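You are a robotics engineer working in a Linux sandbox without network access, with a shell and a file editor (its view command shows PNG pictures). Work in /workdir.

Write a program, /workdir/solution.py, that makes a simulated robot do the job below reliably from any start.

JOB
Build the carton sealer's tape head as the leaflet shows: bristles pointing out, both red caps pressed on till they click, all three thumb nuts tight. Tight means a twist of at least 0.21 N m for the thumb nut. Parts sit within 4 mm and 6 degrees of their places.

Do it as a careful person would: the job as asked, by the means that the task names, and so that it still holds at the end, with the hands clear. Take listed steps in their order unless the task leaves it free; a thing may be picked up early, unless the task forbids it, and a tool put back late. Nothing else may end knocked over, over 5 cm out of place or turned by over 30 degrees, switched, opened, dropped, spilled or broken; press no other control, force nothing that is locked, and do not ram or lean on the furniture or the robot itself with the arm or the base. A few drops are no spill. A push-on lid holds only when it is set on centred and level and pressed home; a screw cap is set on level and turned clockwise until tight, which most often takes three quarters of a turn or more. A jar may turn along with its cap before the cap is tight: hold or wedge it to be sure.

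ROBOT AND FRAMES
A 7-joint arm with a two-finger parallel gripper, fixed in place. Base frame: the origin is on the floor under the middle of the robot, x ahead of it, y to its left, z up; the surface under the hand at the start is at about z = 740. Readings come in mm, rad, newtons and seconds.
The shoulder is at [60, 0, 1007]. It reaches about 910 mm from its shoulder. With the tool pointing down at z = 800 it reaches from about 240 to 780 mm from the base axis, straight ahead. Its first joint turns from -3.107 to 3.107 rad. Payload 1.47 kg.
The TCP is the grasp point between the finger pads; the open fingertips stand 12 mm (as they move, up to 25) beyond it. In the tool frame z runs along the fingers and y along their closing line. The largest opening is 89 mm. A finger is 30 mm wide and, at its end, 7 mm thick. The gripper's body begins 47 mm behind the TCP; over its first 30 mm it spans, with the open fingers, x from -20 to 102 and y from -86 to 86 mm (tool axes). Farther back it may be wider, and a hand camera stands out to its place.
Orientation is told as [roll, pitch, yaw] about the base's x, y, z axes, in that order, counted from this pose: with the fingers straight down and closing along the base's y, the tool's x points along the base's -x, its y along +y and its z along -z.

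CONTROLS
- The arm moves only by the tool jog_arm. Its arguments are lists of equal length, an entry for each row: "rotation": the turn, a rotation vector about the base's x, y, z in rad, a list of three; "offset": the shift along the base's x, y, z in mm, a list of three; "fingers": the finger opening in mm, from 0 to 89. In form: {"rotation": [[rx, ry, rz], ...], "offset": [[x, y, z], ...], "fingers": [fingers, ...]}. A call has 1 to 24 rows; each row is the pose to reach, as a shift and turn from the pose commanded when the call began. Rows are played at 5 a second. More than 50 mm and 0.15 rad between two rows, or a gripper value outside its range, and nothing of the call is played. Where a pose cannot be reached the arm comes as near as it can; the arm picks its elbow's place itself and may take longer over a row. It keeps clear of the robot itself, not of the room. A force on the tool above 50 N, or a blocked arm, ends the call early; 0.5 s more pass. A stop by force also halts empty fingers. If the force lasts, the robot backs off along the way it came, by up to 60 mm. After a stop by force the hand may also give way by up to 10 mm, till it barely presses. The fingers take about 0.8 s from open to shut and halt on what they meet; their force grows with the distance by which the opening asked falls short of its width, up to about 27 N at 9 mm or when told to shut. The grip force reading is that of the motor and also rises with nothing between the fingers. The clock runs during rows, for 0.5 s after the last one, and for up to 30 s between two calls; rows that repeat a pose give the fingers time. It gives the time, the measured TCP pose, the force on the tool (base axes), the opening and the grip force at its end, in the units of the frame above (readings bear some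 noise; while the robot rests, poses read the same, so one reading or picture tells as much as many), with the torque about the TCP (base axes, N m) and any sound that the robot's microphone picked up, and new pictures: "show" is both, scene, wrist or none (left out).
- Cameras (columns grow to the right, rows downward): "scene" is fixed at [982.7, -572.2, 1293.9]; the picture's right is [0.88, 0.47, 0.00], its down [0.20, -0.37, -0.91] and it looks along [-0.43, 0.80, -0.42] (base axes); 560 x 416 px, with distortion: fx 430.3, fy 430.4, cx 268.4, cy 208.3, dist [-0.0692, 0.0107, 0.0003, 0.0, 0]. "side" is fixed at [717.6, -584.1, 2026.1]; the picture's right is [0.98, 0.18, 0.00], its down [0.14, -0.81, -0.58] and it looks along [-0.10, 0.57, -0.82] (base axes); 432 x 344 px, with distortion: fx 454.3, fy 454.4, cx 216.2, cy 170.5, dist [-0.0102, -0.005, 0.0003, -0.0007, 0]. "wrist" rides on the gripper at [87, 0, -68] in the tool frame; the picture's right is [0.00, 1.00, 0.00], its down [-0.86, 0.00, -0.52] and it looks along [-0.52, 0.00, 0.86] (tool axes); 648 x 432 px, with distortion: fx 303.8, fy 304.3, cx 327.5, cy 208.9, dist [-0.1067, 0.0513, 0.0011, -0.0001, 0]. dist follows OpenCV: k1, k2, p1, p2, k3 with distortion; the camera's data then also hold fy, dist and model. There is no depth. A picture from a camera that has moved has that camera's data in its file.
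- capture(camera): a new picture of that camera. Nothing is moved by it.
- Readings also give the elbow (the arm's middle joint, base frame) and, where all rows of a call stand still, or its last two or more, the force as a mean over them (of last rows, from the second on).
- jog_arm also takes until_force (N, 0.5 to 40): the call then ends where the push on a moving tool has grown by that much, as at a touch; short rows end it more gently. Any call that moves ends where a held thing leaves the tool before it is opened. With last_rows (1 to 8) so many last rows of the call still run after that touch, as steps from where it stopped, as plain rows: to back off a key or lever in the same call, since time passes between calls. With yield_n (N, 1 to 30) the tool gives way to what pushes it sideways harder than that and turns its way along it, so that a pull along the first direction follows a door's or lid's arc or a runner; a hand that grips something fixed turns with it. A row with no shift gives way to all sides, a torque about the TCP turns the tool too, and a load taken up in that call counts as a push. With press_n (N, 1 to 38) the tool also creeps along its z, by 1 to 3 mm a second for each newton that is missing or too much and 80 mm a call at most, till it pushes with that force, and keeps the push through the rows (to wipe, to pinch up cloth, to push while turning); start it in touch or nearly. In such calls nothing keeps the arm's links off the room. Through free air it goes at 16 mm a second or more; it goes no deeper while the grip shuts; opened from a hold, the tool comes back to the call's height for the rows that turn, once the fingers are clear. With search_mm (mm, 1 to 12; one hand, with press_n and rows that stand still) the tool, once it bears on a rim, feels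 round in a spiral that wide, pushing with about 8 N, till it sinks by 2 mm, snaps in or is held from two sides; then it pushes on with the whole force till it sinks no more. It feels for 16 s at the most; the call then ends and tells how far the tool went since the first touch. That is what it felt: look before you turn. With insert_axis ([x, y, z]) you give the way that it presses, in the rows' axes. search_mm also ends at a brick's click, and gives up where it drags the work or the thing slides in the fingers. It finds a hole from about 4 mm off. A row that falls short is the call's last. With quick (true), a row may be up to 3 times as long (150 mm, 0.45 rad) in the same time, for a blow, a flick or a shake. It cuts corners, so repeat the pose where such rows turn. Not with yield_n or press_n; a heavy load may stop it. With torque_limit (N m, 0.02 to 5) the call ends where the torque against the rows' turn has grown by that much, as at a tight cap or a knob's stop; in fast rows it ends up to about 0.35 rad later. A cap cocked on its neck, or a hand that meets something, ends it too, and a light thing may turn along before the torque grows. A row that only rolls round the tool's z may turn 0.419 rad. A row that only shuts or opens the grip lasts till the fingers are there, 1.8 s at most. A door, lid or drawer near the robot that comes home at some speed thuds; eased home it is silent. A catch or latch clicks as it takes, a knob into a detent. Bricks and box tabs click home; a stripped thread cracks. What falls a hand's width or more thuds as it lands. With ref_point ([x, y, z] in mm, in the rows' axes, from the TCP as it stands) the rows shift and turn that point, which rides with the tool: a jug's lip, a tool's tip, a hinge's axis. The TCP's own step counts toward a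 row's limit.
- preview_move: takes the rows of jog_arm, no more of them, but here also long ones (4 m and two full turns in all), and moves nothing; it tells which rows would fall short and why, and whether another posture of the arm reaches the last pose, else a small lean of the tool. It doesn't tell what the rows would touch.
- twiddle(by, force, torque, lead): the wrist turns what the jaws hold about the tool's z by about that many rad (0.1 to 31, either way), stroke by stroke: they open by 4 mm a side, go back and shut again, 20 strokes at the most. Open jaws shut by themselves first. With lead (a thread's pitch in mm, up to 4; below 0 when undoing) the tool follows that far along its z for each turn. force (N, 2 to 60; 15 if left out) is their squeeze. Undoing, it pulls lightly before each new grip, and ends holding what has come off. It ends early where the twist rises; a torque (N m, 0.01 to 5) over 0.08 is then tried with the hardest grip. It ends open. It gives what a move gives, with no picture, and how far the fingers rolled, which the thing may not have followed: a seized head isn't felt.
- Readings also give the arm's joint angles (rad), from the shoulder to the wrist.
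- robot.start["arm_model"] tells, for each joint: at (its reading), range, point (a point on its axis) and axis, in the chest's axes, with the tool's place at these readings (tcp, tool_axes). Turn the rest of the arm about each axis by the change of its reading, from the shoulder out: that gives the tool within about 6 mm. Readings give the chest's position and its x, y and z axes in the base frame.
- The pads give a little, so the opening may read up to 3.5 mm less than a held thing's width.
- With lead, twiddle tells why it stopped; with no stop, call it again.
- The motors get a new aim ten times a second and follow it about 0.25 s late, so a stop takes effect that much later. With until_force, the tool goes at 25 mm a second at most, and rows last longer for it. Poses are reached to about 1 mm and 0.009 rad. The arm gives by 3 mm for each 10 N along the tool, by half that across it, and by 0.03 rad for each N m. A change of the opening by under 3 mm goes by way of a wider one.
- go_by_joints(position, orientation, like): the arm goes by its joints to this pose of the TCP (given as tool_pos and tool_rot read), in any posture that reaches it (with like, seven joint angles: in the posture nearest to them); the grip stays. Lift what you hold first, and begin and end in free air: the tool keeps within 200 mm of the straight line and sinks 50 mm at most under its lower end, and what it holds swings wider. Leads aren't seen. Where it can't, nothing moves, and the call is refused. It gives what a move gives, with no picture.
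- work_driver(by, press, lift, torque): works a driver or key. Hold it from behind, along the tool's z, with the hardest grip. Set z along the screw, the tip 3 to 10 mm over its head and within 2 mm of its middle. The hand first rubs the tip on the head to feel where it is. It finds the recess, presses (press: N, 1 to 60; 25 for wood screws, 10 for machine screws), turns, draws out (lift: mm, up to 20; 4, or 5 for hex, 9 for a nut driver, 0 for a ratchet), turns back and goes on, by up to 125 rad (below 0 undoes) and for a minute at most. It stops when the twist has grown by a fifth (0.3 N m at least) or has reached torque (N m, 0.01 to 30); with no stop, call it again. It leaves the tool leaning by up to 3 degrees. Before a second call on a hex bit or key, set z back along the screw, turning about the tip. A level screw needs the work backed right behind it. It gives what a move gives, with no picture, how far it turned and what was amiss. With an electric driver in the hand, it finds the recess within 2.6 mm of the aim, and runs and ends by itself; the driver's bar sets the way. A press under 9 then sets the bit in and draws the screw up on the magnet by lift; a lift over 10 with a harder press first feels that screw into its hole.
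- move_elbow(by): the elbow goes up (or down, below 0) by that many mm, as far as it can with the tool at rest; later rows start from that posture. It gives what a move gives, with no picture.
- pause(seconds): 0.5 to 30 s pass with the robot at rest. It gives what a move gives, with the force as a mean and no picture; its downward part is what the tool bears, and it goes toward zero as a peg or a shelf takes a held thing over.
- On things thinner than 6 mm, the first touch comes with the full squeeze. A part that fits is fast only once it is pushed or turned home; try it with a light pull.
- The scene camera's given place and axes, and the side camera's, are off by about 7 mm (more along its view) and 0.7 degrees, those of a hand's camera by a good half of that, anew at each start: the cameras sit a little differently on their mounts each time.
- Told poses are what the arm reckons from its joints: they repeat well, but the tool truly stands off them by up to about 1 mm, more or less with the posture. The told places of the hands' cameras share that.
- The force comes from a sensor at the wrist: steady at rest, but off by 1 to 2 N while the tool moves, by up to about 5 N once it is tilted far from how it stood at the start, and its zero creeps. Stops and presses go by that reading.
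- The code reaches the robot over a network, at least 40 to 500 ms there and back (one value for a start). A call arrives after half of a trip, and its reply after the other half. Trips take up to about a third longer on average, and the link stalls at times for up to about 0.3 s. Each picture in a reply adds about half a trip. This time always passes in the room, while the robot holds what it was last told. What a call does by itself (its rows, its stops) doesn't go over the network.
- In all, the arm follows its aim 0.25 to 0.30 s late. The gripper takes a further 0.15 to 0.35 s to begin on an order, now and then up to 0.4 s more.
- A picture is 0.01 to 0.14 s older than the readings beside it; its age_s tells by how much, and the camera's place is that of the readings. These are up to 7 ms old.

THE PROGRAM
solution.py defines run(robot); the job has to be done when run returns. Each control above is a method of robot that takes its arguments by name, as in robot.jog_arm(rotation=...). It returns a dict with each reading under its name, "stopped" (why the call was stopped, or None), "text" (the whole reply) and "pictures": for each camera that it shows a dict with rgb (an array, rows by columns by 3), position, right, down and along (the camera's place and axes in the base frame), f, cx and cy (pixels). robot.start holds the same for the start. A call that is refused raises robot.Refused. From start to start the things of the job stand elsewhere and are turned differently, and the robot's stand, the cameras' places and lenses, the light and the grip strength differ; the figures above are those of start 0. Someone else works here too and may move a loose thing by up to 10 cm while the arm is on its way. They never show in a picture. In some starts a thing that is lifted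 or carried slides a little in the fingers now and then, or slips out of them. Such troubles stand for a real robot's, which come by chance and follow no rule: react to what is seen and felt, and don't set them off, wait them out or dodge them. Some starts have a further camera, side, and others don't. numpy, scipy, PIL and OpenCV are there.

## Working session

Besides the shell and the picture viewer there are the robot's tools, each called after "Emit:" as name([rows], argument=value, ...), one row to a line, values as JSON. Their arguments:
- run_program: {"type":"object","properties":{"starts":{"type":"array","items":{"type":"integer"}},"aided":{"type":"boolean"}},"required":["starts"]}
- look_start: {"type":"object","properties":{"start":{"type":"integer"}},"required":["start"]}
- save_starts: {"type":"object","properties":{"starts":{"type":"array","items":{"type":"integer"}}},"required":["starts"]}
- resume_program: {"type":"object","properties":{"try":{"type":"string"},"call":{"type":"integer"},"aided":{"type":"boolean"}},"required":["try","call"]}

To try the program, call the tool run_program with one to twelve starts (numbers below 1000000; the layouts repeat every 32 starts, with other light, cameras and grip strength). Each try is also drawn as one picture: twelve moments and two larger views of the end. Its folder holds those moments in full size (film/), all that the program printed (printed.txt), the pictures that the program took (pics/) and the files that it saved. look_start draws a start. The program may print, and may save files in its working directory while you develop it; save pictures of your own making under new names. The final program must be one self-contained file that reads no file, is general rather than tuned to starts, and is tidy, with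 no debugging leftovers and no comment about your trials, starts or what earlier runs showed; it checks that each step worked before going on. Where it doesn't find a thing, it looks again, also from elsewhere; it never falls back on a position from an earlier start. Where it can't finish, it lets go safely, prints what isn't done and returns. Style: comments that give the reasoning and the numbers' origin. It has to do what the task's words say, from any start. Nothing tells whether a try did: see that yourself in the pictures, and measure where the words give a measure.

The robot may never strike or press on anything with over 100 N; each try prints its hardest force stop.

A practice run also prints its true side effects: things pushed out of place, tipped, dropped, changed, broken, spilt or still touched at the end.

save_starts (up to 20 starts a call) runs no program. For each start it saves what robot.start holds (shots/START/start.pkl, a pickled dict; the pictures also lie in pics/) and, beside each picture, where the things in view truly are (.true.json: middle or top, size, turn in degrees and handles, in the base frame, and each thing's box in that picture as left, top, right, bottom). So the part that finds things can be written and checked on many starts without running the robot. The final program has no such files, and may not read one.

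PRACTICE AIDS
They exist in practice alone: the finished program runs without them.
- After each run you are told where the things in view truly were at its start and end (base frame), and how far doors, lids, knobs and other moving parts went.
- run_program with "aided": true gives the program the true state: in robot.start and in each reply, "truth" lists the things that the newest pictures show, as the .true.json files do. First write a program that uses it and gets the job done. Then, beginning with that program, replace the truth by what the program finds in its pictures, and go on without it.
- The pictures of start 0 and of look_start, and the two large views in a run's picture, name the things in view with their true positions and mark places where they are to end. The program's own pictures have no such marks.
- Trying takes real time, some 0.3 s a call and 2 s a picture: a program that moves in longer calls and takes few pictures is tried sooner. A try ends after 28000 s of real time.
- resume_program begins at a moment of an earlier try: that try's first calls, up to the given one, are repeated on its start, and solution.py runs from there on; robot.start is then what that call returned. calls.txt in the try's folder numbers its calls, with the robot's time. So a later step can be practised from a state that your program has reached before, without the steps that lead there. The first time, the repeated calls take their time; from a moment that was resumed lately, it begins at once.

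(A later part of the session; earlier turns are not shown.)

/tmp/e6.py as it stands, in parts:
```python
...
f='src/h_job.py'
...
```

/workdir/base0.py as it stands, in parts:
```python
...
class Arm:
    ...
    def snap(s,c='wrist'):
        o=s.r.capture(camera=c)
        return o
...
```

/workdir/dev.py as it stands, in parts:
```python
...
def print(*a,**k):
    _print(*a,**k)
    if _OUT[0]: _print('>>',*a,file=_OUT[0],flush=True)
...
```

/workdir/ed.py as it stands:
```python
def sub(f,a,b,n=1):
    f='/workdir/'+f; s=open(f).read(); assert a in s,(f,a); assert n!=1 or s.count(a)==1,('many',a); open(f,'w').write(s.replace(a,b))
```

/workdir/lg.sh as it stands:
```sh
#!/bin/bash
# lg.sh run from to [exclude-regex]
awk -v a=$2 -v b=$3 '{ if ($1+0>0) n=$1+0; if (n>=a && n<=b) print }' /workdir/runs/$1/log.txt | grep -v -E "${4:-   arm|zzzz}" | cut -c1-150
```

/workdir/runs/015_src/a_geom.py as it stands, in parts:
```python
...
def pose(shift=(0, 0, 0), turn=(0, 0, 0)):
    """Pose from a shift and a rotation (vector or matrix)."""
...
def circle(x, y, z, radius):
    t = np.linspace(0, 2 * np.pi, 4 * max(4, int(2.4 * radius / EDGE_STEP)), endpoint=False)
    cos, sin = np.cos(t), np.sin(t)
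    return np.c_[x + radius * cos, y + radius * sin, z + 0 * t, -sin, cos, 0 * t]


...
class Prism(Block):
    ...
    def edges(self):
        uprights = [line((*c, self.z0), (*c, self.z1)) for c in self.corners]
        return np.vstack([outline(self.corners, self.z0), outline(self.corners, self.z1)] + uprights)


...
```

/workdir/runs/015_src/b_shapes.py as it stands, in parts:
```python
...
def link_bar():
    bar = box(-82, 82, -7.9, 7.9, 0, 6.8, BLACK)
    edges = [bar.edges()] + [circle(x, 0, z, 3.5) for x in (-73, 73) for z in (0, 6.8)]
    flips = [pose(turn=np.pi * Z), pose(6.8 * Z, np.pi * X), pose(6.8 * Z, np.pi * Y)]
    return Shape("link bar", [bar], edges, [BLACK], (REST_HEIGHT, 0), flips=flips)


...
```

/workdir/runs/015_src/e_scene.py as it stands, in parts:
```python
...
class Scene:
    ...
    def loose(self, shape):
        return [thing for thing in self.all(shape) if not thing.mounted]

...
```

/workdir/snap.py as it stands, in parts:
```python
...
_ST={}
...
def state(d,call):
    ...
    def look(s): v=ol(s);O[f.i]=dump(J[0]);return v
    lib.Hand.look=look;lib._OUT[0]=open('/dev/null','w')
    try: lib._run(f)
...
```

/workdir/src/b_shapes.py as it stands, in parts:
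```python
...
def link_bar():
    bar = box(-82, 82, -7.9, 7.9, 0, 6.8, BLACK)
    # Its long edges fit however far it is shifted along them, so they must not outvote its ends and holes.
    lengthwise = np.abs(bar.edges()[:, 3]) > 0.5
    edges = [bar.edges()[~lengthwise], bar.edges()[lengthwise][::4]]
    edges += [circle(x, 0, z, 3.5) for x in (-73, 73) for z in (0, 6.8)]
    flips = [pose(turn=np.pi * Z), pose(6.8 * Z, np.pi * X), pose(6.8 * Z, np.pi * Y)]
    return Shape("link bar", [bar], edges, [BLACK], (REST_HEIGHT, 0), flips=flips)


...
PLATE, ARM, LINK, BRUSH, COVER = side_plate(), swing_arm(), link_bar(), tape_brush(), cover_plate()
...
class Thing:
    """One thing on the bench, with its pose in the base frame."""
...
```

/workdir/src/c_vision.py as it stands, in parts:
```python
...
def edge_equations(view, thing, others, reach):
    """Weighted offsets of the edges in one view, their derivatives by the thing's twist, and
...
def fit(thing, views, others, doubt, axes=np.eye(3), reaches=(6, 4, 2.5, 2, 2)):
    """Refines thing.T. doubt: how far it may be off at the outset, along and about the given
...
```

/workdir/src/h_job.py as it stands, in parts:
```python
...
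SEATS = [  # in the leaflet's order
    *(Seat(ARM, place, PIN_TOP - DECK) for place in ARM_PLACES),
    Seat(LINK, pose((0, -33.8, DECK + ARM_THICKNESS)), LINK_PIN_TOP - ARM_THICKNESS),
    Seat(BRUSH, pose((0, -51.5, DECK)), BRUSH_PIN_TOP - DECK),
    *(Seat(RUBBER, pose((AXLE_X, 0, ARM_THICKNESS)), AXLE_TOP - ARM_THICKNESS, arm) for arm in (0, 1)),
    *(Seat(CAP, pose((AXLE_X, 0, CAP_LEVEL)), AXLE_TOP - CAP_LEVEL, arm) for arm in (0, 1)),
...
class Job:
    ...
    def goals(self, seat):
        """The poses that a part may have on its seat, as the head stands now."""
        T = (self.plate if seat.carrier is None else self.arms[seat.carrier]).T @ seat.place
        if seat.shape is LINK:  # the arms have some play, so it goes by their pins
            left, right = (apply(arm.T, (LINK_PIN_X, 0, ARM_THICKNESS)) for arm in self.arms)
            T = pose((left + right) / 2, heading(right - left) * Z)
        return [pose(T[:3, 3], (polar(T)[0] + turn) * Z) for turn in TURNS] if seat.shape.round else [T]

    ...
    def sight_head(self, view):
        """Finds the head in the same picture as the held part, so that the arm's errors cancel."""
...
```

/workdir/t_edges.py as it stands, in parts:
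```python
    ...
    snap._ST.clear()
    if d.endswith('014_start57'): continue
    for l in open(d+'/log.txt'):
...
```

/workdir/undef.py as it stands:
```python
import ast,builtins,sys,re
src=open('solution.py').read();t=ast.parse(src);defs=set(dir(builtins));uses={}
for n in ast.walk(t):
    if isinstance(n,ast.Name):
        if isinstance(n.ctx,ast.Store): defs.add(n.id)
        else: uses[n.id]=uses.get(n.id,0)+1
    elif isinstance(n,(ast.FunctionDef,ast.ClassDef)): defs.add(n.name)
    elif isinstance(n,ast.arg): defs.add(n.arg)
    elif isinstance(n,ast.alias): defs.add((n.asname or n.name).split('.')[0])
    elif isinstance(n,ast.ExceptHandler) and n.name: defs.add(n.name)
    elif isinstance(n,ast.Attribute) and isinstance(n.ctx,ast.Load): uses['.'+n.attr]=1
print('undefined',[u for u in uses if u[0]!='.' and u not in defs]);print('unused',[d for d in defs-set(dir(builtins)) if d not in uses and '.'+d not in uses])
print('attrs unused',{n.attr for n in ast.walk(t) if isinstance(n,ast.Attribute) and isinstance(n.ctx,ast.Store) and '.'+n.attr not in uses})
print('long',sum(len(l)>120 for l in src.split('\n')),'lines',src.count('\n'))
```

```bash
cd /workdir && export OMP_NUM_THREADS=1 OPENBLAS_NUM_THREADS=1
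./lg.sh 015_start76 64 86 | head -50
cat > t_link2.py <<'E'
"""link at its seat checks: full score and ends-only score, true pose and wrong poses"""
from snap import *
import snap,copy
lib._OUT[0]=open('/dev/null','w')
bar=LINK.solids[0];lw=np.abs(bar.edges()[:,3])>.5
holes=[circle(x,0,z,3.5) for x in (-73,73) for z in (0,6.8)]
LINK.edges=np.vstack([bar.edges()]+holes)
ENDS=[]
for side in (-1,1):
    e=copy.copy(LINK);E=np.vstack([bar.edges()[np.abs(bar.edges()[:,0])>70]]+holes);e.edges=E[E[:,0]*side>0];ENDS.append(e)
def ends(t,v,others):
    o=[x for x in others if x is not t]
    return [(round(float(f.mean()),2) if len(f) else None,len(f)) for f in (edge_equations(v,Thing(e,t.T),o,2)[2] for e in ENDS)]
for d in sys.argv[1:]:
    snap._ST.clear()
    if d.endswith('014_start57'): continue
    for l in open(d+'/log.txt'):
        w=l.split()
        if w[1]=='plan': n=w[2]
        if w[1] in('seated','gripped') and n=='link':
            c=int(w[0]);j,V=state(d,c);v=V[c];S=j.scene
            t=S.loose(LINK)[0]
            if w[1]=='seated': j.sight_head(v);t.T=j.goals(SEATS[2])[0]
            a=((1,1,1,.01,.01,.05) if w[1]=='seated' else (2,2,.3,.006,.006,.05),)
            T=t.T;r=[]
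            for sh in (0,-5,5,-10,10,-15,15):
                t.T=T@pose(sh*X);s=fit(t,[v],S.things,*a);r.append((round(float(s),2),round((inv(T)@t.T)[0,3].item(),1),ends(t,v,S.things)))
            r.sort(key=lambda x:-x[0])
            print(d[7:],w[1],c,r[0],[x for x in r if abs(x[1]-r[0][1])>2.5][:1],flush=True)
E
(python3 t_link2.py runs/014_start* > /tmp/s14.txt 2>&1 &) ; timeout 570 python3 t_link2.py runs/015_start* > /tmp/s15.txt 2>&1; sleep 5; cat /tmp/s14.txt /tmp/s15.txt | sort -k2,2 -s | cut -c1-220
```

```text
 64   plate 0.97 [-0.0 -0.7 -0.1 0 1 0]
 64 seated True 0.93 [0.4 0.0 0.0 -1 -3 -1]
 64 == link bar 165
 66 close look True [-0.3 -0.1 0.0 -0 -0 -1]
 66 plan link b 0 True [0.9 391.8 781.5 0 0 1463] [0.6 689.8 781.7 0 -0 226] 33.80 3.67 3.22
 68 shut 16.00 15.80 28.20 [0 0.2 0.3]
 69 gripped 0.74 [-0.1 0.0 0.1 -0 -0 -1]
 72   held 0.77 [0.0 0.0 0.0 -0 -0 2]
 72   plate 0.97 [-0.2 0.3 0.1 -1 -1 0]
 72  error [-0.2 -0.4 -14.6 -5 3 -0]
 74   held 0.79 [0.0 0.0 0.0 0 -0 -0]
 74   plate 0.97 [0.0 0.0 0.3 -0 -1 0]
 74  error [0.1 0.2 -0.7 5 -2 -1]
 75 entry True -5.00 [0.1 0.5 1.0]
 76 down 5.00 [0.5 0.5 0.7] 
 79   plate 0.93 [0.1 -0.2 -0.2 -1 -0 -1]
 79 seated True 0.79 [0.2 -0.2 1.3 -2 3 4]
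 79 == tape brush 193
 81 close look True [-0.4 0.8 -0.0 -0 0 9]
 81 plan tape b 0 True [0.3 623.2 803.0 -0 -0 742] [0.5 629.3 811.4 -4 -1 1850] 61.80 30.00 11.42
 83 shut 44.00 43.80 27.80 [0.2 -0.1 0.2]
 84 gripped 0.87 [0.5 -0.7 -0.3 -2 -2 -9]
4_start40 gripped 69 (0.95, -0.2, [(0.87, 23), (None, 0)]) [(0.8, 13.4, [(0.35, 23), (None, 0)])]
4_start49 gripped 69 (0.89, 0.3, [(0.7, 30), (None, 0)]) [(0.75, 5.3, [(0.27, 30), (None, 0)])]
4_start50 gripped 69 (0.92, -0.0, [(0.77, 30), (None, 0)]) [(0.8, 5.9, [(0.37, 30), (None, 0)])]
4_start50 gripped 86 (0.93, -0.3, [(0.78, 23), (None, 0)]) [(0.84, 5.6, [(0.43, 23), (None, 0)])]
4_start52 gripped 73 (0.89, -0.1, [(0.73, 30), (None, 0)]) [(0.76, 5.8, [(0.3, 30), (None, 0)])]
4_start53 gripped 71 (0.89, 0.7, [(0.6, 30), (None, 0)]) [(0.76, -4.3, [(0.5, 38), (None, 0)])]
4_start54 gripped 101 (0.88, 0.4, [(None, 0), (0.78, 23)]) [(0.75, -5.6, [(None, 0), (0.22, 23)])]
4_start56 gripped 74 (0.86, -0.4, [(None, 0), (0.8, 30)]) [(0.75, -5.1, [(None, 0), (0.33, 30)])]
4_start59 gripped 69 (0.91, 0.6, [(0.77, 30), (None, 0)]) [(0.79, 5.3, [(0.33, 30), (None, 0)])]
4_start60 gripped 73 (0.83, 0.1, [(0.93, 30), (None, 0)]) [(0.63, 11.7, [(0.3, 30), (None, 0)])]
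4_start61 gripped 69 (0.94, -0.7, [(0.91, 23), (None, 0)]) [(0.81, 5.3, [(0.39, 23), (None, 0)])]
4_start63 gripped 69 (0.95, -0.2, [(0.83, 23), (None, 0)]) [(0.82, -5.6, [(0.39, 23), (None, 0)])]
5_start57 gripped 69 (0.9, -0.8, [(None, 0), (0.83, 30)]) [(0.77, 4.4, [(None, 0), (0.47, 38)])]
5_start59 gripped 69 (0.88, 0.6, [(0.77, 30), (None, 0)]) [(0.74, 5.4, [(0.33, 30), (None, 0)])]
5_start64 gripped 75 (0.88, 0.1, [(None, 0), (0.73, 30)]) [(0.81, -5.6, [(None, 0), (0.5, 30)])]
5_start65 gripped 76 (0.92, -0.6, [(None, 0), (0.73, 30)]) [(0.8, -6.0, [(None, 0), (0.33, 30)])]
5_start66 gripped 72 (0.9, 0.5, [(0.83, 30), (None, 0)]) [(0.78, 6.3, [(0.37, 30), (None, 0)])]
5_start67 gripped 70 (0.92, -0.1, [(None, 0), (0.8, 30)]) [(0.8, -6.0, [(None, 0), (0.47, 30)])]
5_start68 gripped 72 (0.9, -0.6, [(None, 0), (0.8, 30)]) [(0.8, -5.4, [(None, 0), (0.37, 30)])]
5_start69 gripped 94 (0.94, -0.1, [(None, 0), (0.97, 30)]) [(0.78, 5.4, [(None, 0), (0.46, 39)])]
5_start76 gripped 69 (0.97, -11.8, [(None, 0), (0.9, 30)]) [(0.78, -5.5, [(None, 0), (0.37, 30)])]
5_start78 gripped 70 (0.98, 0.9, [(None, 0), (0.96, 23)]) [(0.79, -5.3, [(None, 0), (0.26, 23)])]
5_start87 gripped 69 (0.93, 0.8, [(0.87, 30), (None, 0)]) [(0.78, -4.7, [(0.45, 38), (None, 0)])]
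5_start90 gripped 77 (0.91, -0.3, [(0.78, 23), (None, 0)]) [(0.84, -6.4, [(0.57, 23), (None, 0)])]
4_start40 seated 80 (0.96, 0.1, [(0.88, 25), (None, 0)]) [(0.92, -5.1, [(0.6, 20), (None, 0)])]
4_start49 seated 81 (0.98, -0.3, [(0.97, 30), (0.96, 25)]) [(0.94, 5.2, [(0.78, 23), (0.71, 17)])]
4_start50 seated 96 (0.91, 0.0, [(0.96, 23), (None, 0)]) [(0.84, -4.8, [(0.57, 21), (None, 0)])]
4_start52 seated 83 (0.97, 0.3, [(0.92, 26), (0.85, 20)]) [(0.94, 4.9, [(0.7, 23), (0.88, 17)])]
4_start53 seated 84 (1.0, 0.2, [(1.0, 33), (1.0, 21)]) [(0.91, 4.6, [(0.69, 32), (0.88, 17)])]
4_start54 seated 111 (0.98, -0.2, [(None, 0), (0.92, 25)]) [(0.91, -4.6, [(None, 0), (0.78, 27)])]
4_start56 seated 84 (0.9, -0.4, [(0.8, 20), (0.72, 25)]) [(0.89, -4.5, [(0.65, 17), (0.68, 22)])]
4_start59 seated 80 (0.95, 0.1, [(0.91, 35), (1.0, 22)]) [(0.9, 4.9, [(0.52, 31), (0.88, 17)])]
4_start60 seated 83 (0.99, -0.2, [(0.97, 30), (1.0, 25)]) [(0.92, 4.8, [(0.71, 24), (0.78, 18)])]
4_start61 seated 79 (0.99, 0.4, [(1.0, 23), (None, 0)]) [(0.92, 4.7, [(0.65, 26), (None, 0)])]
4_start63 seated 79 (0.91, 0.1, [(0.92, 25), (None, 0)]) [(0.84, -4.7, [(0.6, 20), (None, 0)])]
5_start57 seated 79 (0.97, -0.8, [(0.95, 20), (0.96, 24)]) [(0.92, -5.0, [(0.79, 19), (0.7, 23)])]
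5_start59 seated 80 (0.94, 0.1, [(0.92, 37), (1.0, 21)]) [(0.92, 4.5, [(0.7, 23), (0.94, 18)])]
5_start64 seated 88 (0.96, 0.2, [(1.0, 22), (0.87, 30)]) [(0.92, -4.5, [(0.76, 17), (0.77, 22)])]
5_start65 seated 86 (0.94, -0.1, [(1.0, 24), (0.77, 30)]) [(0.92, -4.4, [(0.78, 18), (0.65, 23)])]
5_start66 seated 83 (0.99, 0.1, [(1.0, 27), (0.95, 19)]) [(0.92, 4.5, [(0.7, 23), (0.81, 16)])]
5_start67 seated 81 (0.95, -0.2, [(0.82, 22), (0.96, 28)]) [(0.93, -5.4, [(0.76, 17), (0.76, 25)])]
5_start68 seated 84 (0.97, -0.1, [(0.92, 24), (0.89, 27)]) [(0.94, -4.5, [(0.89, 18), (0.74, 23)])]
5_start69 seated 104 (0.96, -0.3, [(0.92, 26), (0.92, 25)]) [(0.89, -4.9, [(0.74, 19), (0.62, 24)])]
5_start76 seated 79 (0.86, -9.6, [(0.48, 21), (0.71, 34)]) [(0.84, -13.9, [(0.38, 24), (0.82, 34)])]
5_start78 seated 80 (1.0, 0.0, [(None, 0), (1.0, 22)]) [(0.92, -4.7, [(None, 0), (0.69, 26)])]
5_start87 seated 80 (0.99, 0.2, [(1.0, 27), (0.91, 22)]) [(0.9, 4.8, [(0.7, 23), (0.65, 17)])]
5_start90 seated 87 (0.96, 0.3, [(0.88, 25), (None, 0)]) [(0.93, -4.5, [(0.71, 21), (None, 0)])]
```

```bash
cd /workdir && export OMP_NUM_THREADS=1 OPENBLAS_NUM_THREADS=1
python3 - <<'E'
from ed import sub
sub('src/b_shapes.py','''    # Its long edges fit however far it is shifted along them, so they must not outvote its ends and holes.
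    lengthwise = np.abs(bar.edges()[:, 3]) > 0.5
    edges = [bar.edges()[~lengthwise], bar.edges()[lengthwise][::4]]
    edges += [circle(x, 0, z, 3.5) for x in (-73, 73) for z in (0, 6.8)]
''','''    edges = [bar.edges()] + [circle(x, 0, z, 3.5) for x in (-73, 73) for z in (0, 6.8)]
''')
E
(python3 t_stock.py runs/014_start40 runs/014_start49 runs/014_start53 > /tmp/s14.txt 2>&1 &) ; timeout 560 python3 t_stock.py runs/015_start76 runs/015_start78 runs/015_start69 > /tmp/s15.txt 2>&1; sleep 20; cut -c1-220 /tmp/s14.txt /tmp/s15.txt
python3 build.py final && python3 undef.py && mkdir -p runs/016_src && cp src/*.py runs/016_src/ && cp solution.py runs/016_src/final.txt
```

```text
014_start40 13 88s mount [ 86.61   0.17 -67.81] missing [] low [(0.84, 'link b'), (0.84, 'tape b')] err [(1.8, 'swing '), (2.2, 'cover ')]
014_start49 13 97s mount [ 86.51   0.15 -67.67] missing [] low [(0.81, 'black '), (0.82, 'tape b')] err [(2.0, 'red ca'), (2.5, 'cover ')]
014_start53 13 102s mount [ 86.67  -0.24 -67.48] missing [] low [(0.81, 'tape b'), (0.82, 'link b')] err [(1.8, 'swing '), (2.6, 'cover ')]
015_start76 13 89s mount [ 86.48  -0.05 -67.66] missing [] low [(0.86, 'black '), (0.86, 'black ')] err [(2.2, 'black '), (2.3, 'red ca')]
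015_start78 13 95s mount [ 86.38   0.06 -67.8 ] missing [] low [(0.75, 'black '), (0.77, 'link b')] err [(2.2, 'swing '), (2.3, 'swing ')]
015_start69 13 84s mount [ 86.55   0.11 -67.86] missing [] low [(0.8, 'link b'), (0.83, 'swing ')] err [(2.0, 'swing '), (3.8, 'cover ')]
1925 lines
undefined []
unused ['_', 'run']
attrs unused set()
long 0 lines 1925
```

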